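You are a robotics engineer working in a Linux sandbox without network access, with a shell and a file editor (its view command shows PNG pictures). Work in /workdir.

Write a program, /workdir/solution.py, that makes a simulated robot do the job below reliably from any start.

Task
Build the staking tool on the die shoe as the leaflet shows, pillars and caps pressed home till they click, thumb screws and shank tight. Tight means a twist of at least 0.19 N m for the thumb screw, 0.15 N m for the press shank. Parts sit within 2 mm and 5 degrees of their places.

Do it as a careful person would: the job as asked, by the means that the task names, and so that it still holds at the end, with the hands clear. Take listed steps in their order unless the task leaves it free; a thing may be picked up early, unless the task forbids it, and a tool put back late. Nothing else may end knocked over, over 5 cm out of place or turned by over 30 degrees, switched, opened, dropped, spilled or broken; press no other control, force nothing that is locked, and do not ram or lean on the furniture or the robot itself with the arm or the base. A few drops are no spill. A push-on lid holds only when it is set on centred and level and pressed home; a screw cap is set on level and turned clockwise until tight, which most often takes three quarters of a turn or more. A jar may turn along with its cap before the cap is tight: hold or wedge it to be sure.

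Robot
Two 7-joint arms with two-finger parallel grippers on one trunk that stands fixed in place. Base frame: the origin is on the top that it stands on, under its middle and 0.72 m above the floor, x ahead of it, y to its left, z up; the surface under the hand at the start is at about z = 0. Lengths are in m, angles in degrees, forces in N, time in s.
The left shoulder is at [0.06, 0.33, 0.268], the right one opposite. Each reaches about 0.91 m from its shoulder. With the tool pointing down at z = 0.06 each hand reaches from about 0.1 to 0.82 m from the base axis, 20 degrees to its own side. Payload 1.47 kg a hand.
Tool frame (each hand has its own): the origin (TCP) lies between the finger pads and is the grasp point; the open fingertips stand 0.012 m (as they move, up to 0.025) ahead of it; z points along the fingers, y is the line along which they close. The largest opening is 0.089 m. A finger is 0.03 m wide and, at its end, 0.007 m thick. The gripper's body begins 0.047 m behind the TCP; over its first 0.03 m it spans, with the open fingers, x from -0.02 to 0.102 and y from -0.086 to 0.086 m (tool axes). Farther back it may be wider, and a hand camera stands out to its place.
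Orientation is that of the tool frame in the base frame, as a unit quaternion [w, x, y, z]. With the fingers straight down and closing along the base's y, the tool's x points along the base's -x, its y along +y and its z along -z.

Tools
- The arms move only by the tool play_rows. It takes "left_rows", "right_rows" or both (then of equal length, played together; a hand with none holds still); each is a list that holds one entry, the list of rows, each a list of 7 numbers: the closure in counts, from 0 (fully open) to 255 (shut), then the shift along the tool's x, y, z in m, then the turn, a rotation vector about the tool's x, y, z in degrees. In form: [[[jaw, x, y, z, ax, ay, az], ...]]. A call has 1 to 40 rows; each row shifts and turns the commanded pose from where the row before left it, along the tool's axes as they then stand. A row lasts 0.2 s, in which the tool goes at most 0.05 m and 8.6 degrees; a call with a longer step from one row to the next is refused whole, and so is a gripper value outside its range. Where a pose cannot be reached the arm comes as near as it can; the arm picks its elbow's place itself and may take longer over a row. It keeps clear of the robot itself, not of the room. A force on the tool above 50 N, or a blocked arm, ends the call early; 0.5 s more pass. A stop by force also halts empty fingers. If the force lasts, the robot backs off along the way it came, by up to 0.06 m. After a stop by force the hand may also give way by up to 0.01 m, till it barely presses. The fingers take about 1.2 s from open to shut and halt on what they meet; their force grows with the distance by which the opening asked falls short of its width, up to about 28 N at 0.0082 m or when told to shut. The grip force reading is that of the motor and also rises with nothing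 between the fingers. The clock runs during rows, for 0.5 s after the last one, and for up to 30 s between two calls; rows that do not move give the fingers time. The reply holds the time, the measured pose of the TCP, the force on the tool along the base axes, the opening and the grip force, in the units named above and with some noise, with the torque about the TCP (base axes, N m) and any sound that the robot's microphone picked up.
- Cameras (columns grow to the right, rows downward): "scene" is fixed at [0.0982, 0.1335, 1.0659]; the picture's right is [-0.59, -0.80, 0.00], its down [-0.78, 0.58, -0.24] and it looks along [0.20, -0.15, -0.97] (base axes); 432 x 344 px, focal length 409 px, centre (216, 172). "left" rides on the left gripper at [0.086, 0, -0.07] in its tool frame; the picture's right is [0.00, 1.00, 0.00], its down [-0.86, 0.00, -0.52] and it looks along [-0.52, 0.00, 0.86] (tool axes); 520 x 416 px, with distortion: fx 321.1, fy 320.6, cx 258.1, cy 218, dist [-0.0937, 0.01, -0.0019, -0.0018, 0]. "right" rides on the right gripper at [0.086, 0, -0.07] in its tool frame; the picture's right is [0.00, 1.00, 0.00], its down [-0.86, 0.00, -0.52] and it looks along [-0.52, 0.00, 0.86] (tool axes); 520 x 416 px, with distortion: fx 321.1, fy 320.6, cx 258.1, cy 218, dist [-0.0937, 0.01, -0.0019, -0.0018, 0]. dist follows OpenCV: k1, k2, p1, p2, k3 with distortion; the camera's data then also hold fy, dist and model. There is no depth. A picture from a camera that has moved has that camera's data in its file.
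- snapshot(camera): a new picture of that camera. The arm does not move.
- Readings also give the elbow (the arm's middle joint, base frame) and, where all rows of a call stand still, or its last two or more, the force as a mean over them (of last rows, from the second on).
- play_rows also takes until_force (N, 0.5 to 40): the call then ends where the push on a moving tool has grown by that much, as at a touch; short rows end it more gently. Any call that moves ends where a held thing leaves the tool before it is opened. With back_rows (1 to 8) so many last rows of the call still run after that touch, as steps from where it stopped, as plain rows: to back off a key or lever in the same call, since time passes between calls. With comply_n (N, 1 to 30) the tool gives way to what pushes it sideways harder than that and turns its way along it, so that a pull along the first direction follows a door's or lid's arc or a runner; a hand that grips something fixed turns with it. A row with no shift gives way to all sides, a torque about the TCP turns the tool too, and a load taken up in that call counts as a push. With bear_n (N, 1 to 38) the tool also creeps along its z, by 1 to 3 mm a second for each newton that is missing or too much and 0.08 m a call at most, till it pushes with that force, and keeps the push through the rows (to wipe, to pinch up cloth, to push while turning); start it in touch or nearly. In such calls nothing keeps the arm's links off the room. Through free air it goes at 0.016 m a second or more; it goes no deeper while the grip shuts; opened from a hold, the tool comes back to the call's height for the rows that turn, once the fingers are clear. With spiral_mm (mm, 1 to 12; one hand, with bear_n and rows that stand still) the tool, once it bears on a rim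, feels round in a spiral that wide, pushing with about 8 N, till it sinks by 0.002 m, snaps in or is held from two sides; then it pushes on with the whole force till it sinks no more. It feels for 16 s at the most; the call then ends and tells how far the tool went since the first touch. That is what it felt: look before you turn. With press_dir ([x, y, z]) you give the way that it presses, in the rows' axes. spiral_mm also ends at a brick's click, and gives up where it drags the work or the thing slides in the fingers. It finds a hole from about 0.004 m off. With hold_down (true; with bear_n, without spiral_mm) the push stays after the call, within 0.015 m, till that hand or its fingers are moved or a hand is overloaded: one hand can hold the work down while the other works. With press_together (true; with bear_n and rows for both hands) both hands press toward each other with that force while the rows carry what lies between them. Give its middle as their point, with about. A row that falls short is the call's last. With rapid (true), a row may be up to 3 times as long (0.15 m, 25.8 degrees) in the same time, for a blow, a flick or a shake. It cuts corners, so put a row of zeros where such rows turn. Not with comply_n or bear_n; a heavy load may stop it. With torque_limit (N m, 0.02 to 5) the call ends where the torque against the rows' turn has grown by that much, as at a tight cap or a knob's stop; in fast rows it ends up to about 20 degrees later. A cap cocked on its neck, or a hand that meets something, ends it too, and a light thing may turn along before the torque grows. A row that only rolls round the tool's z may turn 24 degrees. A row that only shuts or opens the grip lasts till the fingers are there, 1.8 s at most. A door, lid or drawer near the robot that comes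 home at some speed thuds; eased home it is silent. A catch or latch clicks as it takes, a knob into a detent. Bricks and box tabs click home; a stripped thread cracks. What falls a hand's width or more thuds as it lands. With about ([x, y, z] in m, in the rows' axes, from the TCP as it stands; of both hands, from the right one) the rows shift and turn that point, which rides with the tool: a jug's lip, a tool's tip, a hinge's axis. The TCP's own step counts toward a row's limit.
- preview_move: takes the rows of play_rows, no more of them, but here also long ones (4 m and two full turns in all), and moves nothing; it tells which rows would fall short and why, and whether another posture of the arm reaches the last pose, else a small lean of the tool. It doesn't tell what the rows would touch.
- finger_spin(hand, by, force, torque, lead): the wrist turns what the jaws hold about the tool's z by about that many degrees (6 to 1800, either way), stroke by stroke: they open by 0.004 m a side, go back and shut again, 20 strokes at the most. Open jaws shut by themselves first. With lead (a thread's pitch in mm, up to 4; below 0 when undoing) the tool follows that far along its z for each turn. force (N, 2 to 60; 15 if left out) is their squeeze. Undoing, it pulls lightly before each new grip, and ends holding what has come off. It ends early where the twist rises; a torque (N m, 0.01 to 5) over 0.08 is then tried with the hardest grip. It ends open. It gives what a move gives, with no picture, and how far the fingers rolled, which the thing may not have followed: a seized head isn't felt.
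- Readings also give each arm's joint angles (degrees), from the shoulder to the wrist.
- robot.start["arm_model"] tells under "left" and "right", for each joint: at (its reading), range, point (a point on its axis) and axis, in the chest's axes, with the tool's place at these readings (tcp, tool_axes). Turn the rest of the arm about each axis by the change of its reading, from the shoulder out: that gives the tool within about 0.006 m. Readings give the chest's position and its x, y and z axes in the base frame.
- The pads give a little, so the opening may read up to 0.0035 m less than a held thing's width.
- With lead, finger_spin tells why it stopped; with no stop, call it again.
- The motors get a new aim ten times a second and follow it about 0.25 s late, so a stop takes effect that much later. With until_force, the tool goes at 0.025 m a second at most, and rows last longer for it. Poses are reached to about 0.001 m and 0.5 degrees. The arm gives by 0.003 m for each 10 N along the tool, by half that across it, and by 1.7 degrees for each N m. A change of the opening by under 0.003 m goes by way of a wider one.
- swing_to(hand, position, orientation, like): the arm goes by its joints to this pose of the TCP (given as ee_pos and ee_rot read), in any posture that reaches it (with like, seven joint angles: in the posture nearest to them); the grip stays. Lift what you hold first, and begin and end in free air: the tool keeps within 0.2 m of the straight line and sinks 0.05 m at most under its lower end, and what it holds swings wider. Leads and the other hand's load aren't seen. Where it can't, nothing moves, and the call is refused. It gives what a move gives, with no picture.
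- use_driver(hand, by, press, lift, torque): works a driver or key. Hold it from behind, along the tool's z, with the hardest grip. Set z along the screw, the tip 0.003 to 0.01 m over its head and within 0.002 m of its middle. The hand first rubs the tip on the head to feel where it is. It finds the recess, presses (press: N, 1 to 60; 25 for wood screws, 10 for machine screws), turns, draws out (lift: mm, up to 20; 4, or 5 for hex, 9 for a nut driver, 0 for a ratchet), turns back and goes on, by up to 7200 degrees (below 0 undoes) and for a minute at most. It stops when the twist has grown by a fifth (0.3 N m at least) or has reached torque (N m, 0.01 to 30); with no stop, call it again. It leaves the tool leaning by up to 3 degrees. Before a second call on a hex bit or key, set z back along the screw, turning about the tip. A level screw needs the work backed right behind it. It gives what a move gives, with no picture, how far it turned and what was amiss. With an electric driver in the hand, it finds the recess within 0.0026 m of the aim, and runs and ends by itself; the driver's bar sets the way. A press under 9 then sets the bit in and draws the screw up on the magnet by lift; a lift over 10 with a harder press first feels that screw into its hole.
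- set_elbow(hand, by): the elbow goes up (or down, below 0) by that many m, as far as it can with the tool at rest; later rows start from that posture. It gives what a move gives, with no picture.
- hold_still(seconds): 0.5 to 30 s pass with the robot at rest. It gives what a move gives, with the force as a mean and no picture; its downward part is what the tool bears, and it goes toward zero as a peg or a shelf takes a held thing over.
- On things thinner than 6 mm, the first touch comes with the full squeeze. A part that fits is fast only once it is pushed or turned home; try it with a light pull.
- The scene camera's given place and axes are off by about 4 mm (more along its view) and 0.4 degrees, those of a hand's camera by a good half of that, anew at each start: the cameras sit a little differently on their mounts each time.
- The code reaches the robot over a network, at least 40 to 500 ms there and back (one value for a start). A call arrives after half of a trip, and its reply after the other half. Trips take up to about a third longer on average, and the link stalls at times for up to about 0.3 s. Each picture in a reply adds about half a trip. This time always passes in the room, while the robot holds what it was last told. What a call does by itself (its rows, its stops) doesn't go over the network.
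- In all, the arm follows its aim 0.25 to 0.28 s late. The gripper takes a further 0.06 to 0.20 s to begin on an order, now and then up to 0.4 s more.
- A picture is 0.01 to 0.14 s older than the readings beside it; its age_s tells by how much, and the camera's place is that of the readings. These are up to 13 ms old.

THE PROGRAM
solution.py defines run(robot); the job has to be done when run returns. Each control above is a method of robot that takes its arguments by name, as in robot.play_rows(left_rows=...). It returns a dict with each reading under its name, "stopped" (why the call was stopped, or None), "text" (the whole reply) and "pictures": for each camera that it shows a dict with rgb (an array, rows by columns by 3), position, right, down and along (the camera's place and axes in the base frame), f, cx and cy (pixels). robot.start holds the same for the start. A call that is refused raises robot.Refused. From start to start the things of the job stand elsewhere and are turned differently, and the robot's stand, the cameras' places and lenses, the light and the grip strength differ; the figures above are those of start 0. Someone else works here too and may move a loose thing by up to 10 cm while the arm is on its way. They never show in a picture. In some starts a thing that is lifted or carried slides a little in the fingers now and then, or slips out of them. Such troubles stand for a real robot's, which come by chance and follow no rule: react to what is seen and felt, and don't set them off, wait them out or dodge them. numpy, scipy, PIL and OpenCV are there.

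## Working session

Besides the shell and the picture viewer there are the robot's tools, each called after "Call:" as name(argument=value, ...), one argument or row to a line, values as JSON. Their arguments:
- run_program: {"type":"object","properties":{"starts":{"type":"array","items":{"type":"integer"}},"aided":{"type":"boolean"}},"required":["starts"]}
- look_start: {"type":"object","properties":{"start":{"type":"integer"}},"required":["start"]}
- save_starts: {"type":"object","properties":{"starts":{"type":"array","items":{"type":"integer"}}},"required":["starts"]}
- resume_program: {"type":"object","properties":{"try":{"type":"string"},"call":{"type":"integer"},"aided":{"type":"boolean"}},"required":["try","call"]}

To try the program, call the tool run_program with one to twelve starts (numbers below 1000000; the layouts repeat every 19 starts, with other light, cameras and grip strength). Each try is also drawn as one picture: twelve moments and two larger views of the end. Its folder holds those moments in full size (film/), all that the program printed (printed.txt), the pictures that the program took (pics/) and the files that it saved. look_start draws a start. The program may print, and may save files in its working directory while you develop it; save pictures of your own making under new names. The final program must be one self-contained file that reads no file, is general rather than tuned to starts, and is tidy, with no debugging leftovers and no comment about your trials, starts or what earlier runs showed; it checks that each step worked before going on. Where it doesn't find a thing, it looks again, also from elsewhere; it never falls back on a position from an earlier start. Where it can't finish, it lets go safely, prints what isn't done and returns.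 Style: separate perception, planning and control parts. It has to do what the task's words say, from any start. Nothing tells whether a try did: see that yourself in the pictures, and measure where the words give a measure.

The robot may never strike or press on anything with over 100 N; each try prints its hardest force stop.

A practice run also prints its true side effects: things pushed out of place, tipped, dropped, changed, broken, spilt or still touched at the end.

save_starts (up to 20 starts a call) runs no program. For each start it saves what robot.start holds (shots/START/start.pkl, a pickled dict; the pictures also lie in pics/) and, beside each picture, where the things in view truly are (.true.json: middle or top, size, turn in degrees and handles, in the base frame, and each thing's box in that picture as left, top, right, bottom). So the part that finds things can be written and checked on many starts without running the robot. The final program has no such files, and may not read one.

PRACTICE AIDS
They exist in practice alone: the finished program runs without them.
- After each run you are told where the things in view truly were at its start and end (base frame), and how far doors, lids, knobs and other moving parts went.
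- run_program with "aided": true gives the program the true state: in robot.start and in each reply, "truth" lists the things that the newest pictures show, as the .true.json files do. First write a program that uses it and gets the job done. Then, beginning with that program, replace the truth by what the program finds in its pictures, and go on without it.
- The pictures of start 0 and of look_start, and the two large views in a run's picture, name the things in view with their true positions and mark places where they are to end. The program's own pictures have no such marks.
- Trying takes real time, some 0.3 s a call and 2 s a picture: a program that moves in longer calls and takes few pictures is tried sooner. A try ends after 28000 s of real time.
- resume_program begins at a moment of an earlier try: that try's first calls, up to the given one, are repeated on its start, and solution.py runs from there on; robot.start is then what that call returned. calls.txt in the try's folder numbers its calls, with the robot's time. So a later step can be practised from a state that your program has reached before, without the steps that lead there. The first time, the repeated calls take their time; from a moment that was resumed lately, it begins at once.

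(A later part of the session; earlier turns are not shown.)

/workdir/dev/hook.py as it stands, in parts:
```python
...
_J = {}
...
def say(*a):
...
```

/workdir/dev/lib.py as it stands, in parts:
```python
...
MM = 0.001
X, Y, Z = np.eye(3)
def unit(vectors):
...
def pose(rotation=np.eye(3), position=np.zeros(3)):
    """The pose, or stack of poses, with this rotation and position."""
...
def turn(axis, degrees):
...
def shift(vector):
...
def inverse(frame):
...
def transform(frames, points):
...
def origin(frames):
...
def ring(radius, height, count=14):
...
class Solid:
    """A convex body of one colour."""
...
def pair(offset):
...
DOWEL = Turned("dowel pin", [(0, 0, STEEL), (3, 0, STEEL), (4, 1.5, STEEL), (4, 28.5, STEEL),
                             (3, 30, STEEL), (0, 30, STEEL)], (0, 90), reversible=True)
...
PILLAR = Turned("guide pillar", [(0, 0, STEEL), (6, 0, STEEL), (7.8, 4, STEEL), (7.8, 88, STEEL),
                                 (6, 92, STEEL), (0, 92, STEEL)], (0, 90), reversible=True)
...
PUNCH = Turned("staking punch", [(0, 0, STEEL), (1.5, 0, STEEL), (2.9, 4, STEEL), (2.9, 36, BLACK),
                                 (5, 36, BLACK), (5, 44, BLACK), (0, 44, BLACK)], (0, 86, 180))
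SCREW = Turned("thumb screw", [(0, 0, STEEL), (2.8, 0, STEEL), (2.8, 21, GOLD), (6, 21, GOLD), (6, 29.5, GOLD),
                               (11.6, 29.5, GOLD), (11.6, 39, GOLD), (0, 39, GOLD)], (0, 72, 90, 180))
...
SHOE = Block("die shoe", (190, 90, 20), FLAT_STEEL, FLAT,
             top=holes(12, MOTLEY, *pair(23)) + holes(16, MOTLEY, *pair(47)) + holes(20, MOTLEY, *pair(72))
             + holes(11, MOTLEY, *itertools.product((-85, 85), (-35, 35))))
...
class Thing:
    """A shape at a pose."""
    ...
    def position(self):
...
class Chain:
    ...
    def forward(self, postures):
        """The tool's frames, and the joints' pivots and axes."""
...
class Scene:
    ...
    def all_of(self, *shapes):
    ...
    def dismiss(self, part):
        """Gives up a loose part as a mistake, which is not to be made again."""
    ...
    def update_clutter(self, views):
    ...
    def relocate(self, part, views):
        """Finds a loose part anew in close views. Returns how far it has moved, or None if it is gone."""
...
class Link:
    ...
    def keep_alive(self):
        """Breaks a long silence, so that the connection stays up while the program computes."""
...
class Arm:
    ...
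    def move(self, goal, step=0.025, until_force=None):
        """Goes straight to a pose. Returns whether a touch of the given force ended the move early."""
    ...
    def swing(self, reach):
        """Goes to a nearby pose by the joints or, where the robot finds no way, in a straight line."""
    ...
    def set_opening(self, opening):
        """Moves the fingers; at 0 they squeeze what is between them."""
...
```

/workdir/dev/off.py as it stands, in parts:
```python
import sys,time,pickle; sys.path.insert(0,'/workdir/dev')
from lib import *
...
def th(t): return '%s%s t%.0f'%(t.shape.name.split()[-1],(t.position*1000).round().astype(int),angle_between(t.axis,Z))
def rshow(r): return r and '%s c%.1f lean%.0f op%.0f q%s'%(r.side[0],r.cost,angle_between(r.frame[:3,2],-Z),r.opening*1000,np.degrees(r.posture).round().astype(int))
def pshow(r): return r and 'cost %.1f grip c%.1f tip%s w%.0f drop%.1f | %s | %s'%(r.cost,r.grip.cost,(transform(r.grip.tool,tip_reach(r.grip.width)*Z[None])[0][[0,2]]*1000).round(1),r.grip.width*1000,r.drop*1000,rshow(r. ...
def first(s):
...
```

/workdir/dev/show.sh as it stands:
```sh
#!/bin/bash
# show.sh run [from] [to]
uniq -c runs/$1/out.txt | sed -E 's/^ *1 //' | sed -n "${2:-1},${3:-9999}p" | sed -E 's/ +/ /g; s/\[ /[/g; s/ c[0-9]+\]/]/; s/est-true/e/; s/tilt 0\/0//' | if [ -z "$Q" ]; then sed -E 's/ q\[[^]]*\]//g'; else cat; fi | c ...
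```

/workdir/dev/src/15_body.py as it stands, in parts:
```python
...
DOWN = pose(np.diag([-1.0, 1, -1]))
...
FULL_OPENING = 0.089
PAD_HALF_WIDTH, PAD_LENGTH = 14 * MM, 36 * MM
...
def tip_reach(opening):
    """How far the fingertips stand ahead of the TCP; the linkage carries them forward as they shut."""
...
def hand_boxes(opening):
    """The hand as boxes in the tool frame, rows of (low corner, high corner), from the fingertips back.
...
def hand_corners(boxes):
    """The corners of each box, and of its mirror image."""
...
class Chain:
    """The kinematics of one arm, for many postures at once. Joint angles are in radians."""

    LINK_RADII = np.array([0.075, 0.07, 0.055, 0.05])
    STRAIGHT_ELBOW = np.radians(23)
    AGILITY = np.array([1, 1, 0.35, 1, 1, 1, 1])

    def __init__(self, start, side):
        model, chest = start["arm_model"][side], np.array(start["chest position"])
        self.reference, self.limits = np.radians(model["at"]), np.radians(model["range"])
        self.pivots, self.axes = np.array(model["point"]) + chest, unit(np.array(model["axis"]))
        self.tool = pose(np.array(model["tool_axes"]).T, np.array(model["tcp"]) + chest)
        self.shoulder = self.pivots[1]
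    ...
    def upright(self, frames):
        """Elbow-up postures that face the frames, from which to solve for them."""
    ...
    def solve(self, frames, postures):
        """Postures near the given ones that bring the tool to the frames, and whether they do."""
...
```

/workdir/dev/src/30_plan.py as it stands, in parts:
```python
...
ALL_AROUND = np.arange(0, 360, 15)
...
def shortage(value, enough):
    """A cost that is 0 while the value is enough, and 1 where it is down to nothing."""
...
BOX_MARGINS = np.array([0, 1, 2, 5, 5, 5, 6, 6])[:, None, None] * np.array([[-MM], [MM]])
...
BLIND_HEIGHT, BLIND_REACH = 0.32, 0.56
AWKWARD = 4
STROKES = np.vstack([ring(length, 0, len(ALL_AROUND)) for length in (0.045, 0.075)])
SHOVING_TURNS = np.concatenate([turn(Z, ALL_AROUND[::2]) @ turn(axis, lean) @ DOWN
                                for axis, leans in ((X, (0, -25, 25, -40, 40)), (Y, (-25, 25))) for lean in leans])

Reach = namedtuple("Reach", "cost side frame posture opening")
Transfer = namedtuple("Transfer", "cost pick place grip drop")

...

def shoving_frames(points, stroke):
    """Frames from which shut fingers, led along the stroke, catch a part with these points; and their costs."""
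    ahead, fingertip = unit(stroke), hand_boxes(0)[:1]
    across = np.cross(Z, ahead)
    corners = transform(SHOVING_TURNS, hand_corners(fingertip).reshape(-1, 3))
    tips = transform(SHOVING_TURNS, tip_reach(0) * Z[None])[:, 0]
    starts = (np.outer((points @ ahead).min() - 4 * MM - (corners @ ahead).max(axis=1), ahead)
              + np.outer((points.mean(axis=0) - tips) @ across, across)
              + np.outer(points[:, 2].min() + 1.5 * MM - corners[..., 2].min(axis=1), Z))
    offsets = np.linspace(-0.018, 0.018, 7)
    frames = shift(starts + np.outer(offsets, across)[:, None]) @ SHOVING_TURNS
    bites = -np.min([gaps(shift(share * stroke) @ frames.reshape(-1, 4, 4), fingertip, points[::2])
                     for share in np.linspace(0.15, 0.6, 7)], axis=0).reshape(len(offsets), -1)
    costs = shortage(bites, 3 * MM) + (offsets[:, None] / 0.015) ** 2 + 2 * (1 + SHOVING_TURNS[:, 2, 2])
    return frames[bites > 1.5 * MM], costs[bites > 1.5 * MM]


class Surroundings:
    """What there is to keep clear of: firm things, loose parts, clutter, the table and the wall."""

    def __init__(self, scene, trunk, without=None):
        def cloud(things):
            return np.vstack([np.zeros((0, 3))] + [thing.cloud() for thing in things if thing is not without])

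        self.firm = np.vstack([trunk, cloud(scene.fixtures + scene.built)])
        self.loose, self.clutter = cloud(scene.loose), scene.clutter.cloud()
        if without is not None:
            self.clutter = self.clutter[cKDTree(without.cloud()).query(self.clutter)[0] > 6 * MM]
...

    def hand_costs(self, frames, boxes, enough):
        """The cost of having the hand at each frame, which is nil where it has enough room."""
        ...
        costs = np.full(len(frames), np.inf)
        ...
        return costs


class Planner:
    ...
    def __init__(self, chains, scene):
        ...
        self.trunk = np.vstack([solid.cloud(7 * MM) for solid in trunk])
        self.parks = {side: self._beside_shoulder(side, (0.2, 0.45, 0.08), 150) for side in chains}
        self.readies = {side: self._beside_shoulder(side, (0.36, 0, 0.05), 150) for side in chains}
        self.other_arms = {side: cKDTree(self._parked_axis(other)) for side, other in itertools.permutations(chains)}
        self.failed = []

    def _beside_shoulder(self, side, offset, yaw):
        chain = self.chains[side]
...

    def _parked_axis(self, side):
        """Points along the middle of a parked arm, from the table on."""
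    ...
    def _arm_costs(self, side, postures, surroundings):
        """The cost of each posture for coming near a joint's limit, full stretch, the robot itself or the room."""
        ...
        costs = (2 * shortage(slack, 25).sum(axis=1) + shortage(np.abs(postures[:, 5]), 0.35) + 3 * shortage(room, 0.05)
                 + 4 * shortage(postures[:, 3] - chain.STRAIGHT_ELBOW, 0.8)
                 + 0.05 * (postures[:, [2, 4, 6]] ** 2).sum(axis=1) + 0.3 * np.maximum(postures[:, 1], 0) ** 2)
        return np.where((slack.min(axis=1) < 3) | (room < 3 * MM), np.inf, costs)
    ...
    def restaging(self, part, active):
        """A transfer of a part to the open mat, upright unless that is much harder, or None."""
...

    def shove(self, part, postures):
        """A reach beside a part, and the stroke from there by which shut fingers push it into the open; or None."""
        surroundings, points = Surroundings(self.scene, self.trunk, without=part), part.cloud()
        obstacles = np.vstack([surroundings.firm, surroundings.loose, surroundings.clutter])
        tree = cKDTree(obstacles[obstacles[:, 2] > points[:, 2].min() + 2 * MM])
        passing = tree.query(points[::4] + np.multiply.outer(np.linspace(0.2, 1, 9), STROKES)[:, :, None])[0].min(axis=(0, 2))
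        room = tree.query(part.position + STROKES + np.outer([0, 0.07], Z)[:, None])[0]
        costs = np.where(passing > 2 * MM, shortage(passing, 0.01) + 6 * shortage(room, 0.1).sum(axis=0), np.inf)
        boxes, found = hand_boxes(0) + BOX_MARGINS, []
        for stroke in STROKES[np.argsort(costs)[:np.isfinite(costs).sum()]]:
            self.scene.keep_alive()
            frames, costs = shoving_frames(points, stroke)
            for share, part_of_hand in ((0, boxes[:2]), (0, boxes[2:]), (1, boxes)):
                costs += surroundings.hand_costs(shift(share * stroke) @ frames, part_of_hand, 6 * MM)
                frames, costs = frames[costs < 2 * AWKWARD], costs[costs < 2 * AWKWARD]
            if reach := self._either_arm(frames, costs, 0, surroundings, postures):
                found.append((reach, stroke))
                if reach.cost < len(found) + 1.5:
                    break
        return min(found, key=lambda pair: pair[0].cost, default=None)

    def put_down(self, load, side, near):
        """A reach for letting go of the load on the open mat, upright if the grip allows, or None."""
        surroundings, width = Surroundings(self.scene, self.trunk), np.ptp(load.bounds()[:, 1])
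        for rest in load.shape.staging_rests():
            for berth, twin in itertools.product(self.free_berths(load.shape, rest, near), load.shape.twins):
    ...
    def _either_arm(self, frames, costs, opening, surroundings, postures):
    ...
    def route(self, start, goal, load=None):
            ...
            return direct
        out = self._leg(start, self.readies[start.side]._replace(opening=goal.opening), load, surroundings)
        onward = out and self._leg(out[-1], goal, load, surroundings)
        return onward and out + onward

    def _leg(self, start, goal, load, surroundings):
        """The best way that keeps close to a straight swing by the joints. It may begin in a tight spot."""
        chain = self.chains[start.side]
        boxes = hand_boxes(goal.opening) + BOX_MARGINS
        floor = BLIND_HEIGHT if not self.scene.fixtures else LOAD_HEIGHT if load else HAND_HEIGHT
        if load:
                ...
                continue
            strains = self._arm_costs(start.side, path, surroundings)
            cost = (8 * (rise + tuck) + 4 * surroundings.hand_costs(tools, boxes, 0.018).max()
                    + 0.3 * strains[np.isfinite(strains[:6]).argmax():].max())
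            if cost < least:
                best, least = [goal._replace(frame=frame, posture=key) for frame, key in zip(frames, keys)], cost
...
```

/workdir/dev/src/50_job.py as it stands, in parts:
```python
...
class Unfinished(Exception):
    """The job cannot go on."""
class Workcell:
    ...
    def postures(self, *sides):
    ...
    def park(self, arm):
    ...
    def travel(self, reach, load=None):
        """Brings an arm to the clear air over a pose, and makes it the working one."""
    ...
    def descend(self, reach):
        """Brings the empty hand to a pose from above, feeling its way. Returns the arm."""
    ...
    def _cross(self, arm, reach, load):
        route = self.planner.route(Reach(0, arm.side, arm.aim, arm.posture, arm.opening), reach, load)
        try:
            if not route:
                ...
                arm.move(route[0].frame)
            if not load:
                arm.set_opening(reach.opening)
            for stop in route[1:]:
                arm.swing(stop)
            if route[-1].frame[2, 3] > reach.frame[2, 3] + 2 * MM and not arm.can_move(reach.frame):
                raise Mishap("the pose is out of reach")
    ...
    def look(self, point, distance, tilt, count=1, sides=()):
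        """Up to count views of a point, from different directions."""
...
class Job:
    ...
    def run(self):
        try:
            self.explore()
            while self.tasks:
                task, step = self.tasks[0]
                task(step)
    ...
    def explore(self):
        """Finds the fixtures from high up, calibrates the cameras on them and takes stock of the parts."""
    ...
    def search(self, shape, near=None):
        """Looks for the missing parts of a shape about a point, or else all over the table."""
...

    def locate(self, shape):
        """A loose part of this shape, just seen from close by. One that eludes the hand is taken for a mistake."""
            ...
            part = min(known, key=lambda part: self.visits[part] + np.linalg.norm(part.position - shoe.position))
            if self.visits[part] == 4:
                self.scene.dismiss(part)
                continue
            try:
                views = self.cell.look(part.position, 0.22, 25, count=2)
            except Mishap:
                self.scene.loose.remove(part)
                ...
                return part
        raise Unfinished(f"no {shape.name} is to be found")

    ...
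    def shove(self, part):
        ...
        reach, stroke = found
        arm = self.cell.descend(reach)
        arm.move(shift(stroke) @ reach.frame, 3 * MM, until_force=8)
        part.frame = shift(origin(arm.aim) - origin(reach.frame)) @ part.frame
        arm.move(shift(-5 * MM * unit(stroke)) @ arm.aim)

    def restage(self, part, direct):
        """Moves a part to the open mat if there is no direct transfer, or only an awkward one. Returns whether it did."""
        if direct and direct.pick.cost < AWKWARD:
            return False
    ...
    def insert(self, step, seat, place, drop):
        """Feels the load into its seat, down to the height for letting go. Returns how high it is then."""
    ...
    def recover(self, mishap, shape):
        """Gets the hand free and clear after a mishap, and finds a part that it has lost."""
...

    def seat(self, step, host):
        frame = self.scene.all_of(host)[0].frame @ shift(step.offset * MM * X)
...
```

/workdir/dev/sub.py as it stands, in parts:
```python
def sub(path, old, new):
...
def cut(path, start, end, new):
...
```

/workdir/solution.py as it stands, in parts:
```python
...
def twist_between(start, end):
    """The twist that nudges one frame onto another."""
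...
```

```bash
cd /workdir; cp -r dev/src tmp/src_before_ctx8; cat dev/src/25_scene.py; sed -n 1,99p dev/src/00_head.py
```

```text
# ==================================================================================================
# Perception: what is on the table
# ==================================================================================================

TABLE = np.array([(0.02, -0.66), (0.68, 0.66)])
ROOM = np.array([(0.1, -1.1), (0.9, 1.1)])
HOLE_DEPTH, HOLE_WIDTH = 16 * MM, 20 * MM
CONVINCING = 0.3
SLIP, SLIP_COST = 2 * MM, 0.02


class Clutter:
    """The cells above the table that are filled by things of no known shape."""

    LAYERS = np.arange(4, 64, 8) * MM

    def __init__(self):
        self.grid = Grid(TABLE, 4 * MM)
        self.full = np.zeros((len(self.LAYERS), *self.grid.size), bool)

    def update(self, views):
        mats = [AGREEMENT[MAT].take(view.codes[::2, ::2]) for view in views]
        bare = [np.float32(mat > 0.6) for mat in mats]
        strange = [cv2.erode(np.float32((mat < 0.3) & (view.expected == MAT)), None) for mat, view in zip(mats, views)]
        for full, height in zip(self.full, self.LAYERS):
            against, seen = self.grid.gather(views, bare, height)
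            votes = self.grid.gather(views, strange, height)[0]
            full[:] = np.where(seen >= 2, (votes > 1.5) & (against < 0.3 * votes), full & (against < 0.5))

    def cloud(self):
        stacks = np.logical_and.accumulate(self.full)
        return np.vstack([self.grid.points(np.argwhere(full), height) for full, height in zip(stacks, self.LAYERS)])


class Scene:
    """The fixtures, the loose parts, the parts built into the tool, and the clutter among them."""

    def __init__(self, keep_alive):
        self.keep_alive = keep_alive
        self.fixtures, self.loose, self.built = [], [], []
        self.phantoms = []
        self.clutter = Clutter()
        self.rng = np.random.default_rng(0)

    def things(self):
        return self.fixtures + self.built + self.loose

    def all_of(self, *shapes):
        return [thing for thing in self.things() if thing.shape in shapes]

    def take_out(self, part):
        """Counts a part as loose that was thought to be built in."""
        self.built.remove(part)
        self.loose.append(part)

    def dismiss(self, part):
        """Gives up a loose part as a mistake, which is not to be made again."""
        self.loose.remove(part)
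        self.phantoms.append(part)

    def draw(self, views, without=()):
        self.keep_alive()
        for view in views:
            view.draw([thing for thing in self.things() if thing not in without])

    def find_fixtures(self, views):
        """Looks for the leaflets, the rack and the die shoe."""
        self.fixtures = []
        for shape, region in ((LEAFLET, ROOM), (LEAFLET, ROOM), (RACK, TABLE), (SHOE, TABLE)):
            self.draw(views)
            fits = search(shape, views, [(region, 0)], 1, self.rng)
            if fits and fits[0].quality > CONVINCING:
                self.fixtures.append(Thing(shape, fits[0].frame))

    def calibrate(self, views):
        """Settles the cameras' errors, together with the places of the flat things that they show."""
        marks = [thing for thing in self.things() if isinstance(thing.shape, Block) and thing.axis[2] > 0.99]
        self.draw(views, without=marks)
        calibrate(marks, views, self.rng)
        for leaflet in self.all_of(LEAFLET):
            leaflet.frame = self.settle(leaflet, views, ON_SURFACE, 0.02).frame

    def take_stock(self, views, wanted, region):
        """Looks in the region for the wanted parts, a count for each shape, that aren't yet known."""
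        self.draw(views)
        for shape, total in wanted.items():
            missing = total - len(self.all_of(shape))
            for fit in self._search(shape, views, region, missing) if missing > 0 else ():
                part = Thing(shape, fit.frame)
                if len(self.all_of(shape)) < total and not any(part.overlaps(other) for other in self.loose):
                    self.loose.append(part)
                    for view in views:
                        view.add(part)

    def review(self, views):
        """Forgets the loose parts that these views show to be gone."""
        self.draw(views, without=self.loose)
        for part in list(self.loose):
            support, cover = evidence(part.shape, part.frame[None], views)
            if cover > 0.8 and support < 0 and refine(part.shape, part.frame, views, ON_SURFACE).quality < 0.1:
                self.loose.remove(part)

    def update_clutter(self, views):
        self.draw(views)
        self.clutter.update(views)

    def relocate(self, part, views):
        """Finds a loose part anew in close views. Returns how far it has moved, or None if it is gone."""
        self.loose.remove(part)
        self.review(views)
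        self.draw(views)
        fits = self._search(part.shape, views, around(part.position, 0.13), 1)
        askew = self.settle(Thing(part.shape, fits[0].frame if fits else part.frame), views, ANY_WAY, 4 * MM)
        if self._credible(part.shape, askew) and askew.merit > (1.3 * fits[0].merit if fits else 0):
            fits = [askew]
        if not fits:
            self.phantoms.append(part)
            return None
        moved = np.linalg.norm(origin(fits[0].frame) - part.position)
        part.frame = fits[0].frame
        self.loose = [other for other in self.loose if not other.overlaps(part)] + [part]
        return moved

    def _search(self, shape, views, region, count):
        """Convincing fits on the table and on what stands in the region, with a bias for usual poses."""
        self.keep_alive()
        surfaces = [(region, 0)]
        for base in self.fixtures + self.built:
            low, high = base.bounds()
            part = np.array([np.maximum(low[:2], region[0]), np.minimum(high[:2], region[1])])
            if type(base.shape) is Block and (part[1] - part[0] > 0.02).all():
                surfaces += [(part, high[2])] + [(part, high[2] - HOLE_DEPTH)] * (base in self.fixtures)
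        fits = search(shape, views, surfaces, count, self.rng, self._possible)
        return sorted((fit for fit in fits if self._credible(shape, fit)),
                      key=lambda fit: -fit.merit * (0.85 if fit.frame[2, 2] < -0.9 else 1))

    def _possible(self, part):
        """Whether a loose part can be there. It sinks into a fixture only if it is slim enough for a hole."""
        points = part.cloud()
        slim = np.ptp(points[points[:, 2] < points[:, 2].min() + HOLE_DEPTH, :2], axis=0).max() < HOLE_WIDTH
        taken = self.built + (self.all_of(LEAFLET) if slim else self.fixtures)
        return not any(map(part.overlaps, taken + [thing for thing in self.phantoms if thing.shape is part.shape]))

    def _credible(self, shape, fit):
        return fit.quality > CONVINCING and fit.merit > 0.25 and self._possible(Thing(shape, fit.frame))

    def settle(self, thing, views, freedom, reach):
        """The best fit of a thing near where it is thought to be. It stays there unless that fits worse."""
        self.draw(views, without=[thing])
        start = climb(thing.shape, np.array([thing.frame] * 2), views, freedom, reach, self.rng)
        fits = [refine(thing.shape, frame, views, freedom, reach / 2) for frame in (thing.frame, *start)]
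        return max(fits, key=lambda fit: fit.merit + 0.08 * (fit is fits[0]))

    def track(self, part, view, freedom):
        """The fit of a part that may have slipped; the farther that would be, the more evidence it takes."""
        self.draw([view], without=[part])
        spread = scaled(freedom, part.shape, SLIP)
        slips = self.rng.normal(size=(1200, 6)) * self.rng.uniform(size=(1200, 1)) * 3 * freedom.any(axis=0)
        support = evidence(part.shape, nudge(part.frame, slips @ spread.T), [view])[0]
        likely = slips[np.argsort(SLIP_COST * np.linalg.norm(slips, axis=1) - support)[:5]]
        fits = [refine(part.shape, part.frame, [view], freedom, SLIP, slip) for slip in (np.zeros(6), *likely)]
        slips = [np.linalg.pinv(spread) @ twist_between(part.frame, fit.frame) for fit in fits]
        return max(zip(fits, slips), key=lambda pair: pair[0].merit - SLIP_COST * np.linalg.norm(pair[1]))[0]


def slip_freedom(load, tool, opening):
    """The ways in which a held part may have moved: it sags between the pads, and swivels and rocks in them."""
    points = transform(load.frame, load.shape.cloud)
    beyond = np.maximum(np.abs(points[:, 0]) - PAD_HALF_WIDTH, points[:, 2] - tip_reach(opening)).clip(0)
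    proud = np.abs(points[:, 1]) - 3 * beyond
    lever = tool[:3, :3] @ (load.position - points[proud > proud.max() - MM].mean(axis=0)) / load.shape.radius
    closing = tool[:3, 1]
    across = unit(np.cross(closing, Z))
    shifts = [np.r_[way, 0, 0, 0] for way in (np.cross(across, closing), 0.15 * across, 0.15 * closing)]
    turns = [np.r_[np.cross(axis, lever), axis] for axis in (0.5 * closing, 0.5 * across * isinstance(load.shape, Turned))]
    return np.column_stack([*shifts, *turns, np.zeros(6)])
"""Builds the staking tool on the die shoe.

Perception fits models of the parts to the pictures of the two hand cameras. Planning picks
grasps, views and paths that keep the arms clear. Control carries them out under force guards.
The job runs through the leaflet's steps and checks each before the next.

Poses are 4x4 matrices in the base frame. Lengths are in metres and angles in degrees, but the
catalogue of shapes is written in millimetres.
"""
import contextlib
import functools
import itertools
import time
from collections import Counter, namedtuple
from dataclasses import dataclass

import cv2
import numpy as np
from scipy.spatial import ConvexHull, cKDTree
from scipy.spatial.transform import Rotation

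cv2.setNumThreads(1)

# ==================================================================================================
# Geometry
# ==================================================================================================

MM = 0.001
X, Y, Z = np.eye(3)


def unit(vectors):
    return vectors / np.maximum(np.linalg.norm(vectors, axis=-1, keepdims=True), 1e-12)


def pose(rotation=np.eye(3), position=np.zeros(3)):
    """The pose, or stack of poses, with this rotation and position."""
    rotation, position = np.asarray(rotation), np.asarray(position)
    result = np.zeros(np.broadcast_shapes(rotation.shape[:-2], position.shape[:-1]) + (4, 4))
    result[..., :3, :3], result[..., :3, 3], result[..., 3, 3] = rotation, position, 1
    return result


def turn(axis, degrees):
    return pose(Rotation.from_rotvec(np.multiply.outer(degrees, axis), degrees=True).as_matrix())


def shift(vector):
    return pose(position=vector)


def inverse(frame):
    return pose(frame[:3, :3].T, -frame[:3, :3].T @ frame[:3, 3])


def transform(frames, points):
    return points @ np.swapaxes(frames[..., :3, :3], -1, -2) + frames[..., None, :3, 3]


def origin(frames):
    return frames[..., :3, 3]


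def nudge(frames, twists):
    """Shifts frames by twists[:3] and turns them about their origins by twists[3:] (radians)."""
    turns = Rotation.from_rotvec(twists[..., 3:].reshape(-1, 3)).as_matrix()
    turns = turns.reshape(twists.shape[:-1] + (3, 3))
    return pose(turns @ frames[..., :3, :3], origin(frames) + twists[..., :3])


def twist_between(start, end):
    """The twist that nudges one frame onto another."""
    rotation = Rotation.from_matrix(end[:3, :3] @ start[:3, :3].T)
    return np.r_[origin(end) - origin(start), rotation.as_rotvec()]


def angle_between(a, b):
    return np.degrees(np.arccos(np.clip(unit(a) @ unit(b), -1, 1)))


def around(point, reach):
    """The square region of the table about a point, as its low and high corner."""
    return np.array([point[:2] - reach, point[:2] + reach])


def midpoints(length, spacing):
    """Evenly spread fractions of a length, about this far apart."""
    count = max(1, round(length / spacing))
    return (np.arange(count) + 0.5) / count


def box_corners(xs, ys, zs):
    return np.array(list(itertools.product(xs, ys, zs)), float)


def ring(radius, height, count=14):
    angles = np.linspace(0, 2 * np.pi, count, endpoint=False)
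    return np.c_[radius * np.cos(angles), radius * np.sin(angles), np.full(count, height)]
```

```bash
cd /workdir; export OMP_NUM_THREADS=1 OPENBLAS_NUM_THREADS=1; cat > tmp/e1.py <<'E'
import sys; sys.path.insert(0,'/workdir/dev')
from sub import *
P,J,B='dev/src/30_plan.py','dev/src/50_job.py','dev/src/15_body.py'
sub(B,"STRAIGHT_ELBOW = np.radians(23)","STRAIGHT_ELBOW, FOLDED_ELBOW = np.radians([23, 165])")
sub(P,"""+ 4 * shortage(postures[:, 3] - chain.STRAIGHT_ELBOW, 0.8)
""","""+ 4 * shortage(postures[:, 3] - chain.STRAIGHT_ELBOW, 0.8) + 4 * shortage(chain.FOLDED_ELBOW - postures[:, 3], 0.35)
""")
cut(P,"STROKES = np.vstack(","\nReach = namedtuple",'''STROKES = np.vstack([ring(length, 0, len(ALL_AROUND)) for length in (0.05, 0.08, 0.11)])
SHOVING_TURNS = np.array([turn(X, roll) @ turn(Y, pitch) @ turn(Z, yaw) @ DOWN for roll, pitch, yaw
                          in itertools.product((0, -25, 25, -40, 40), (0, -15, 15, -30, 30), (0, 180))])
SHUT_FINGERS = np.vstack([Solid(corners).cloud(5 * MM) for corners in hand_corners(hand_boxes(0)[:3])])
''')
cut(P,"def shoving_frames(","class Surroundings",'''def worst_past_start(costs):
    """The highest of the costs along a path, which may begin in a spot that is too tight."""
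    tight = np.isfinite(costs[:8]).argmax()
    return costs[tight:].max() + 0.2 * tight


def shoving_frames(points, stroke):
    """Frames from which the flat of the shut fingers, led along the stroke, catches these points; and their costs."""
    lane = shift(points.mean(axis=0)) @ turn(Z, np.degrees(np.arctan2(-stroke[0], stroke[1])))
    points, fingers = transform(inverse(lane), points), transform(SHOVING_TURNS, SHUT_FINGERS)
    heights = points[:, 2].min() + 2 * MM - fingers[..., 2].min(axis=1)
    fronts = np.where(fingers[..., 2] + heights[:, None] < points[:, 2].max(), fingers[..., 1], -1).max(axis=1)
    starts = np.c_[-tip_reach(0) * SHOVING_TURNS[:, 0, 2], points[:, 1].min() - 4 * MM - fronts, heights]
    offsets = np.linspace(-12, 12, 7)[:, None] * MM
    frames = shift(starts + offsets[..., None] * X) @ SHOVING_TURNS
    local, way = (points - origin(frames)[..., None, :]) @ frames[..., :3, :3], frames[..., 1:2, :3]
    met = local - way * local[..., 1:2] / way[..., 1:2]
    caught = ((np.abs(met[..., 0]) < PAD_HALF_WIDTH - MM) & (met[..., 2] < tip_reach(0) - MM)).mean(axis=-1)
    costs = 4 * shortage(caught, 0.7) + (offsets / 0.015) ** 2 + 2 * (1 + SHOVING_TURNS[:, 2, 2])
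    return lane @ frames[caught > 0.2], costs[caught > 0.2]


''')
sub(P,"""        self.parks = {side: self._beside_shoulder(side, (0.2, 0.45, 0.08), 150) for side in chains}
        self.readies = {side: self._beside_shoulder(side, (0.36, 0, 0.05), 150) for side in chains}
""","""        self.parks = {side: self._beside_shoulder(side, (0.2, 0.45, 0.08), twist=90) for side in chains}
        self.readies = {side: self._beside_shoulder(side, (0.36, 0, 0.05)) for side in chains}
""")
cut(P,"    def _beside_shoulder(","    def _parked_axis",'''    def _beside_shoulder(self, side, offset, twist=0):
        """A resting pose. A twist of the upper arm turns the shoulder's bulge out of the other arm's way."""
        chain = self.chains[side]
        outward = np.sign(chain.shoulder[1])
        frame = shift(chain.shoulder + np.multiply(offset, [1, outward, 1])) @ turn(Z, 150 * outward) @ DOWN
        guess = chain.upright(frame[None]) + np.radians([-twist, 0, twist, 0, 0, 0, 0])
        return Reach(0, side, frame, chain.solve(frame[None], guess)[0][0], FULL_OPENING)

''')
cut(P,"    def shove(self, part, postures):","    def put_down",'''    def shove(self, part, postures):
        """A reach beside a part, and the stroke from there by which shut fingers push it into the open; or None."""
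        surroundings, points = Surroundings(self.scene, self.trunk, without=part), part.cloud()
        obstacles = np.vstack([surroundings.firm, surroundings.loose, surroundings.clutter])
        tree = cKDTree(obstacles[obstacles[:, 2] > points[:, 2].min() + 2 * MM])
        strokes, core = STROKES @ self.scene.all_of(SHOE)[0].frame[:3, :3].T, (points[::4] + part.position) / 2
        passing = tree.query(core + np.multiply.outer(np.linspace(0.1, 1, 12), strokes)[:, :, None])[0].min(axis=(0, 2))
        room = tree.query(part.position + strokes + np.outer([0, 0.07], Z)[:, None])[0]
        ranks = shortage(passing, 0.01) + 6 * shortage(room, 0.1).sum(axis=0) + 5 * np.linalg.norm(strokes, axis=1)
        boxes, found = hand_boxes(0) + BOX_MARGINS, []
        for stroke in strokes[[k for k in np.argsort(ranks) if passing[k] > 3 * MM]]:
            self.scene.keep_alive()
            frames, costs = shoving_frames(points, stroke)
            crowding = np.zeros(len(costs))
            for share in (0, 1, 0.3, 0.6):
                keep = costs + crowding < 2 * AWKWARD
                frames, costs = frames[keep], costs[keep]
                crowding = np.maximum(crowding[keep], surroundings.hand_costs(shift(share * stroke) @ frames, boxes, 6 * MM))
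            if reach := self._either_arm(frames, costs + crowding, 0, surroundings, postures):
                found.append((reach, stroke))
                if reach.cost < len(found) + 1.5:
                    break
        return min(found, key=lambda pair: pair[0].cost, default=None)

''')
sub(P,"""    def _leg(self, start, goal, load, surroundings):
        \"\"\"The best way that keeps close to a straight swing by the joints. It may begin in a tight spot.\"\"\"
        chain = self.chains[start.side]
        boxes = hand_boxes(goal.opening) + BOX_MARGINS
""","""    def escape(self, start, goal, load):
        \"\"\"A route for an arm that is hemmed in, or None. It leaves the first swing, high up, to the robot.\"\"\"
        onward = self.route(self.readies[start.side], goal, load)
        return onward and [start._replace(frame=shift(max(0.25 - start.frame[2, 3], 0) * Z) @ start.frame), *onward]

    def _leg(self, start, goal, load, surroundings):
        \"\"\"The best way that keeps close to a straight swing by the joints.\"\"\"
        chain = self.chains[start.side]
        boxes = hand_boxes(min(start.opening, goal.opening)) + BOX_MARGINS
""")
cut(P,"            strains = self._arm_costs(start.side, path","            if cost < least",'''            cost = (8 * (rise + tuck) + 4 * worst_past_start(surroundings.hand_costs(tools, boxes, 0.018))
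                    + 0.3 * worst_past_start(self._arm_costs(start.side, path, surroundings)))
''')
sub(P,"""        out = self._leg(start, self.readies[start.side]._replace(opening=goal.opening), load, surroundings)
""","""        out = self._leg(start, self.readies[start.side]._replace(opening=min(start.opening, goal.opening)), load, surroundings)
""")
sub(P,"""        onward = self.route(self.readies[start.side], goal, load)
""","""        onward = self.route(self.readies[start.side]._replace(opening=start.opening), goal, load)
""")
sub(J,"""        route = self.planner.route(Reach(0, arm.side, arm.aim, arm.posture, arm.opening), reach, load)
""","""        start = Reach(0, arm.side, arm.aim, arm.posture, arm.opening)
        route = self.planner.route(start, reach, load) or self.planner.escape(start, reach, load)
""")
sub(J,"""            if not load:
                arm.set_opening(reach.opening)
            for stop in route[1:]:
                arm.swing(stop)
""","""            if not load and reach.opening < arm.opening:
                arm.set_opening(reach.opening)
            for stop in route[1:]:
                arm.swing(stop)
            if not load:
                arm.set_opening(reach.opening)
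""")
sub(J,"""            self.explore()
            while""","""            self.explore()
            self.clear_shoe()
            while""")
cut(J,"            try:\n                views = self.cell.look(part.position, 0.22","        raise Unfinished(f\"no {shape.name}",'''            if self.revisit(part):
                return part
''')
sub(J,"""    def locate(self, shape):""",'''    def revisit(self, part):
        """Finds a loose part anew. Returns whether it was near enough to be seen well."""
        try:
            views = self.cell.look(part.position, 0.22, 25, count=2)
        except Mishap:
            self.scene.loose.remove(part)
            raise
        moved = self.scene.relocate(part, views)
        if moved is None:
            self.search(part.shape, part.position)
            return False
        self.scene.update_clutter(views)
        self.visits[part] += moved < 0.04
        return moved < 0.04

    def locate(self, shape):''')
sub(J,"""            if self.visits[part] == 4:
                self.scene.dismiss(part)
                continue
            if self.revisit(part):""","""            if self.visits[part] == 4:
                self.scene.dismiss(part)
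            elif self.revisit(part):""")
cut(J,"        arm = self.cell.descend(reach)\n        arm.move(shift(stroke)","    def restage",'''        arm = self.cell.descend(reach)
        self.planner.failed.append(reach)
        arm.move(shift(stroke) @ reach.frame, 1 * MM, until_force=3 + part.shape.weight)
        self.scene.loose.remove(part)
        self.scene.loose.append(Thing(part.shape, shift(origin(arm.aim) - origin(reach.frame)) @ part.frame))
        arm.move(shift(-6 * MM * unit(stroke)) @ arm.aim)

''')
sub(J,"""    def seat(self, step, host):""",'''    def clear_shoe(self):
        """Moves the parts that lie close beside the shoe into the open, before the tool grows in the way."""
        outline = cKDTree(self.scene.all_of(SHOE)[0].cloud())
        for _ in range(8):
            close = [part for part in self.scene.loose if outline.query(part.cloud())[0].min() < 14 * MM and self.visits[part] < 2]
            if not close:
                break
            try:
                if self.revisit(close[0]):
                    self.restage(close[0], None)
            except Mishap as mishap:
                self.recover(mishap, close[0].shape)
        self.visits.clear()

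    def seat(self, step, host):''')
E
python tmp/e1.py && python dev/build.py && cat > tmp/c7.py <<'E'
import sys; sys.path.insert(0,'/workdir/dev')
from off import *
for s,shape,near in ((2,PUNCH,(.376,.081)),(2,PUNCH,(.128,.25)),(6,PUNCH,(.371,-.077)),(12,PUNCH,(.153,.324)),(18,PUNCH,(.222,.224)),(17,DOWEL,(.136,.265)),(3,DOWEL,(.133,.252)),(8,PILLAR,(.227,-.094)),(5,SCREW,(.269,.268))):
    sc,P,last=first(s)
    part=min([t for t in sc.loose if t.shape is shape],key=lambda t:np.linalg.norm(t.position[:2]-near)); t=time.time()
    plan=P.restaging(part,'left'); t1=time.time()
    f=P.shove(part,{s:np.radians(last[s+'_joint angles']) for s in P.chains})
    print(s,th(part),part.axis,'%.0fs'%(t1-t),pshow(plan))
    print('    shove %.0fs'%(time.time()-t1), f and (rshow(f[0]),f[1]*1000,transform(f[0].frame,tip_reach(0)*Z[None])*1000,'x',f[0].frame[:3,0],'z',f[0].frame[:3,2]))
print([rshow(r) for r in P.parks.values()])
E
python tmp/c7.py
```

```text
2 punch[376  81   4] t86 [0.34 0.94 0.07] 5s cost 11.6 grip c7.0 tip[ 8.2 10.3] w10 drop1.8 | l c3.9 lean56 op14 q[   8   23    1  136   67   62 -157] | l c0.7 lean56 op24 q[  50   42    5  104   99   38 -139]
    shove 1s ('l c0.7 lean0 op0 q[ 41  14   0 137   0  28  41]', array([ 0.02, 80.  ,  0.  ]), array([[384.82,  48.8 ,   2.  ]]), 'x', array([ 1., -0.,  0.]), 'z', array([ 0.,  0., -1.]))
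2 punch[128 250   4] t86 [ 0.94 -0.34  0.07] 4s cost 6.9 grip c4.4 tip[2.7 8.5] w10 drop1.7 | r c0.8 lean26 op24 q[ 72  37   2 103  36  45  67] | r c1.5 lean26 op24 q[ 28  -2   0 156  -1  51  -1]
    shove 1s ('r c5.1 lean15 op0 q[ 77  33   2 110  20  27 121]', array([-95.28, -54.97,   0.  ]), array([[156.08, 258.99,   5.88]]), 'x', array([ 0.48, -0.84, -0.26]), 'z', array([-0.13,  0.22, -0.97]))
6 punch[371 -77   4] t86 [0.25 0.96 0.07] 7s None
    shove 2s ('l c1.7 lean0 op0 q[ 49  23   0 123   0  33  49]', array([ -0.01, -80.  ,   0.  ]), array([[384.18, -43.13,   2.  ]]), 'x', array([ 1., -0.,  0.]), 'z', array([ 0.,  0., -1.]))
12 punch[153 324   4] t86 [0.34 0.94 0.07] 7s None
    shove 3s None
18 punch[222 224   4] t86 [-0.78 -0.62  0.07] 9s None
    shove 0s ('r c1.0 lean0 op0 q[ 71  36   0 101   0  42 -19]', array([-80.  ,   0.01,   0.  ]), array([[251.01, 217.59,   2.  ]]), 'x', array([0., 1., 0.]), 'z', array([ 0.,  0., -1.]))
17 pin[136 265  15] t0 [0. 0. 1.] 25s cost 4.0 grip c1.6 tip[2.2 4.2] w8 drop-0.0 | r c0.7 lean30 op22 q[ 74  32   4 111  51  30  79] | r c1.5 lean30 op22 q[  61   64   -2   61  -13   27 -154]
    shove 2s ('r c3.5 lean42 op0 q[ 74  40   8 123   5 -24  98]', array([-55.07, -95.22,   0.  ]), array([[164.07, 305.8 ,   9.47]]), 'x', array([ 0.92, -0.34, -0.2 ]), 'z', array([ 0.09,  0.67, -0.74]))
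3 pin[133 252  15] t0 [0. 0. 1.] 16s cost 2.9 grip c1.6 tip[3.9 5.2] w8 drop0.0 | r c0.9 lean30 op22 q[ 75  29   4 116  56  25  81] | r c0.2 lean30 op22 q[ 39   7   0 144  22  55  22]
    shove 3s ('r c3.3 lean29 op0 q[ 70  45   2  87  31  61 116]', array([-69.23, -40.09,   0.  ]), array([[148.41, 256.9 ,   8.48]]), 'x', array([ 0.39, -0.89, -0.23]), 'z', array([-0.48,  0.02, -0.88]))
8 pillar[227 -94  12] t90 [0. 1. 0.] 20s None
    shove 1s None
5 screw[269 268   9] t72 [ 0.01 -0.95  0.31] 14s cost 13.4 grip c6.2 tip[ 0.9 -4.7] w23 drop-0.0 | l c6.5 lean27 op37 q[ 34  -9   0 166 -32  44 -27] | l c0.7 lean45 op37 q[ -39   28    1  120   47   62 -146]
    shove 1s ('r c0.8 lean0 op0 q[ 68  47   0  82   0  51 -22]', array([-50.,  -0.,   0.]), array([[295.37, 265.29,   2.19]]), 'x', array([-0.,  1.,  0.]), 'z', array([ 0.,  0., -1.]))
['l c0.0 lean0 op89 q[-172  -16   95   93   16   85 -108]', 'r c0.0 lean0 op89 q[-140   16   85   93  -16   85  -84]']
```

```bash
cd /workdir; export OMP_NUM_THREADS=1 OPENBLAS_NUM_THREADS=1; W=200 dev/show.sh 022_start8 | grep -n -i "relocate pillar" -A3 | head -20; W=200 dev/show.sh 022_start13 | grep -n -i "relocate pillar" -A3 | head; python - <<'E'
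import sys; sys.path.insert(0,'/workdir/dev')
from off import *
sc,P,last=first(12)
for k,c in P.chains.items():
    f,piv,ax=c.forward(np.radians([-66,0,0,94,0,83,-96])); print(k,ax.round(2).tolist(),piv.round(3).tolist(), np.degrees(c.limits).tolist())
    for q in ([-66,0,0,94,0,83,-96],[-156,0,90,94,0,83,-96],[-156,0,-90,94,0,83,-96]): print(q,origin(c.forward(np.radians(q))[0]))
E
```

```text
68:[283 598s] relocate pillar[229 -111 12] t90 moved 16.8 e [-144.4 -296.1 -38. ] tilt 90/0
69-[283 598s] transfer NONE
70-[284 609s] transfer NONE
71-[284 609s] transfer NONE
--
76:[289 639s] relocate pillar[373 185 50] t0 moved 49.9 e [-0.1 -0.3 0.5] 
77-[293 646s] settle pillar m0.52 q0.71 d[0.1 0.1 -0.6] r0.5 e [-0.1 -0.1 -0.3] 
78:[293 646s] relocate pillar[373 185 50] t0 moved 0.2 e [-0.2 -0.3 0.3] 
79-[293 646s] transfer cost 0.5 grip c0.3 tip[0. 28.9] drop0.0 | l c0.0 lean0 op29 | l c0.2 lean0 op29
80-[298 655s] track pillar q0.68 d[-0.2 -0.2 0. ] r0.0 e [-0.3 -0.5 0.3] 
81-[300 660s] pick opening 16.0 of 15.6
--
90:[322 695s] relocate pillar[228 -89 12] t90 moved 21.7 e [-39.5 82.7 -38. ] tilt 90/0
91-[322 695s] transfer NONE
92-[323 708s] transfer NONE
93-[323 708s] transfer NONE
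--
98:[334 747s] relocate pillar[228 -86 12] t90 moved 3.6 e [-39.6 86.2 -38. ] tilt 90/0
99-[334 747s] transfer NONE
100-[335 754s] transfer NONE
69:[273 545s] relocate pillar[281 58 17] t87 moved 19.4 e [-142.3 -276.8 -32.8] tilt 87/0
70-[273 545s] transfer NONE
71-[273 545s] transfer NONE
72-[274 562s] transfer NONE
--
77:[283 602s] relocate pillar[423 335 50] t0 moved 50.1 e [-0.2 -0.3 0.3] 
78-[287 609s] settle pillar m0.53 q0.75 d[-0. 0. 0.5] r0.2 e [-0.1 -0.2 0.8] 
79:[287 609s] relocate pillar[423 335 50] t0 moved 0.2 e [-0.1 -0.2 0.3] 
80-[287 609s] transfer cost 0.5 grip c0.3 tip[0. 28.9] drop0.0 | l c0.0 lean0 op29 | l c0.1 lean0 op29
81-[292 619s] track pillar q0.59 d[-0.6 -0.6 0. ] r0.0 e [-0.6 -0.8 0.3] 
left [[0.0, 0.0, -1.0], [-0.91, 0.41, 0.0], [0.0, -0.0, -1.0], [-0.91, 0.41, -0.0], [-0.41, -0.91, 0.07], [-0.91, 0.41, -0.0], [-0.02, -0.05, 1.0]] [[0.06, 0.33, 0.268], [0.06, 0.33, 0.268], [0.06, 0.33, 0.561], [0.081, 0.378, 0.561], [0.223, 0.695, 0.614], [0.223, 0.695, 0.614], [0.255, 0.769, 0.522]] [[-175.0, 175.0], [-116.00000000000001, 118.00000000000001], [-175.0, 175.0], [-3.0000000000000004, 181.0], [-175.0, 175.0], [-95.0, 178.0], [-175.0, 175.0]]
[-66, 0, 0, 94, 0, 83, -96] [0.26 0.78 0.37]
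[-156, 0, 90, 94, 0, 83, -96] [0.26 0.78 0.37]
[-156, 0, -90, 94, 0, 83, -96] [-0.14 -0.12  0.37]
right [[0.0, 0.0, 1.0], [0.91, 0.41, 0.0], [0.0, -0.0, 1.0], [0.91, 0.41, 0.0], [0.41, -0.91, -0.07], [0.91, 0.41, -0.0], [0.02, -0.05, -1.0]] [[0.06, -0.33, 0.268], [0.06, -0.33, 0.268], [0.06, -0.33, 0.561], [0.081, -0.378, 0.561], [0.223, -0.695, 0.614], [0.223, -0.695, 0.614], [0.256, -0.769, 0.522]] [[-175.0, 175.0], [-116.00000000000001, 118.00000000000001], [-175.0, 175.0], [-3.0000000000000004, 181.0], [-175.0, 175.0], [-95.0, 178.0], [-175.0, 175.0]]
[-66, 0, 0, 94, 0, 83, -96] [ 0.26 -0.78  0.37]
[-156, 0, 90, 94, 0, 83, -96] [ 0.26 -0.78  0.37]
[-156, 0, -90, 94, 0, 83, -96] [-0.14  0.12  0.37]
```

```bash
cd /workdir; export OMP_NUM_THREADS=1 OPENBLAS_NUM_THREADS=1; cat > tmp/e2.py <<'E'
import sys; sys.path.insert(0,'/workdir/dev')
from sub import *
P,J,B='dev/src/30_plan.py','dev/src/50_job.py','dev/src/15_body.py'
cut(P,"        self.parks = {","        self.other_arms",'''        self.parks, self.readies = ({side: Reach(0, side, chain.forward(posture)[0], posture, FULL_OPENING)
                                     for side, chain in chains.items()} for posture in (PARKED, READY))
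''')
cut(P,"    def _beside_shoulder(","    def _parked_axis","")
sub(P,"AWKWARD = 4\n","""AWKWARD = 4

# A parked arm points outward, with its upper arm twisted so that the shoulder's bulge does so too.
PARKED, READY = np.radians([(-156, 0, 90, 94, 0, 83, -96), (0, -23, 0, 125, 0, 78, -30)])

""")
E
python tmp/e2.py; python dev/build.py; cat > tmp/x_park.py <<'E'
def _long(arm, goals, jaw=255):
    frames = [arm._aim] + list(goals)
    steps = [twist_between(np.eye(4), inverse(a) @ b) for a, b in zip(frames, frames[1:])]
    rows = [[jaw, *c[:3].tolist(), *np.degrees(c[3:]).tolist()] for c in steps]
    return _J['rec']._r.preview_move(**{arm.side + '_rows': [rows]})['text']


def experiment(job):
    cell, P = job.cell, job.planner
    out = []
    for side, other in (('right', 'left'), ('left', 'right')):
        cell.park(cell.arms[other]); cell.park(cell.arms[side])
        say('parked', np.degrees(cell.arms[other].posture), np.degrees(cell.arms[side].posture))
        arm = cell.arms[side]; sg = 1 if side == 'right' else -1
        cell.travel(P.readies[side]._replace(opening=0)); arm.move(P.readies[side].frame)
        say('ready', np.degrees(arm.posture))
        fr = shift(arm.chain.shoulder + [0.33, 0.33 * sg, 0.05]) @ turn(Z, -135 * sg) @ DOWN
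        arm.swing(Reach(0, side, fr, arm.chain.solve(fr[None], arm.chain.upright(fr[None]))[0][0], 0))
        base = cell.arms[other].chain.shoulder * [1, 1, 0]
        rng = np.random.default_rng(1)
        for n in range(700 if side == 'right' else 200):
            az = np.radians(rng.uniform(-110, 45)); u = np.array([np.cos(az), sg * np.sin(az), 0])
            lean = rng.uniform(0, 55); la = sg * az + rng.normal() * 0.8
            R = turn(np.array([-np.sin(la), np.cos(la), 0]), lean) @ turn(Z, 180 + 65 * sg + rng.uniform(-140, 140)) @ DOWN
            h = rng.choice([0.03, 0.03, 0.14]); jaw = int(rng.choice([255, 190]))
            goals = [shift(base + r * u + h * Z) @ R for r in np.arange(0.26, 0.039, -0.02)]
            try: text = _long(arm, goals, jaw)
            except Exception as e: text = 'EXC %s' % e
            out.append(('cross', side, jaw, h, np.array(goals), text, cell.arms[other].posture, arm.posture))
        pickle.dump(out, open('probe.pkl', 'wb'))
E
python dev/build.py solution.py dev/hook.py tmp/x_park.py; cat tmp/pr2.py
```

```text
import sys; sys.path.insert(0,'tmp')
from pr1 import *
from scipy.optimize import least_squares
st=pickle.load(open('shots/16/start.pkl','rb')); CH={s:Chain(st,s) for s in ('left','right')}
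def samples(kinds):
    S=[]
    for kind,side,a,h,goals,text,qo,q0 in D:
        p=parse(text)
        if kind not in kinds or side!='right' or not p or p[0]<2 or 'meet' not in p[1]: continue
        back=unit(origin(goals[0])-origin(goals[1])); f=shift(min(p[2],0.02)*back)@goals[p[0]-1]
        op=0 if kind=='tip' or a==255 else FULL_OPENING*(1-a/255)
        S.append((f,op,qo,q0,'body' in p[1],p[3],kind))
    F=np.array([s[0] for s in S]); q,ok=CH['right'].solve(F,CH['right'].upright(F))
    return [s+(qq,) for s,qq,o in zip(S,q,ok) if o]
def boxpts(op):
    P=[];I=[]
    for i,b in enumerate(hand_boxes(op)):
        g=np.array(list(itertools.product(*[np.linspace(l,h,max(2,int((h-l)/0.012)+1)) for l,h in b.T])))
        g=g[(np.isclose(g,b[0])|np.isclose(g,b[1])).any(axis=1)]; g=np.vstack([g,g*[1,-1,1]]); P.append(g); I+=[i]*len(g)
    return np.vstack(P),np.array(I)
def seg(P,a,b):
    t=np.clip((P-a)@(b-a)/((b-a)@(b-a)),0,1); return np.linalg.norm(P-a-t[...,None]*(b-a),axis=-1)
if __name__=='__main__':
    S=samples(('tip','cross')); print(len(S))
    qo=S[0][2]; _,piv,ax=CH['left'].forward(qo); sh=CH['left'].shoulder; side=ax[1]*np.sign(ax[1][0]); up=ax[2]*np.sign(ax[2][2]); print(side,up,piv[3])
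    BP={op:boxpts(op) for op in {s[1] for s in S}}; n=max(len(v[0]) for v in BP.values())
    H=np.array([transform(s[0],np.resize(BP[s[1]][0],(n,3))) for s in S]); HI=np.array([np.resize(BP[s[1]][1],n) for s in S])
    SP=np.array([CH['right'].spine(s[-1]) for s in S]); L=np.linspace(SP[:,1:-1],SP[:,2:],9).transpose(1,2,0,3)
    def dist(x,detail=False):
        R0,r1,b,r2,c,zt,r3,w1,w2,w3=x
        def obst(P): return np.array([seg(P,sh*[1,1,0],sh)-R0,seg(P,sh,sh+b*side)-r1,seg(P,sh+c*side,sh+c*side+zt*up)-r2,seg(P,sh,piv[3])-r3])
        h=obst(H); l=obst(L).min(-1)-np.array([w1,w2,w3])
        al=np.concatenate([np.stack([np.where(HI==i,h,9).min(-1) for i in range(8)],-1),l],-1)
        if detail: return al
        return al.min(axis=(0,2))
    x0=np.array([.07,.06,.08,.05,.07,.1,.055,.06,.05,.045])
    r=least_squares(lambda x:np.r_[dist(x),0.3*(x-x0)],x0,loss='soft_l1',f_scale=.003,diff_step=1e-2); print(r.x*1000); al=dist(r.x,True); d=al.min(axis=(0,2))
    print(np.percentile(d*1000,[1,5,25,50,75,95,99]))
    who=np.array([np.unravel_index(al[:,i].argmin(),al[:,i].shape) for i in range(len(S))])
    for o in range(4):
        for part in range(11):
            m=(who==(o,part)).all(1)
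            if m.sum()>2: print('obst',o,'part',part,m.sum(),np.percentile(d[m]*1000,[5,50,95]).round(0))
```

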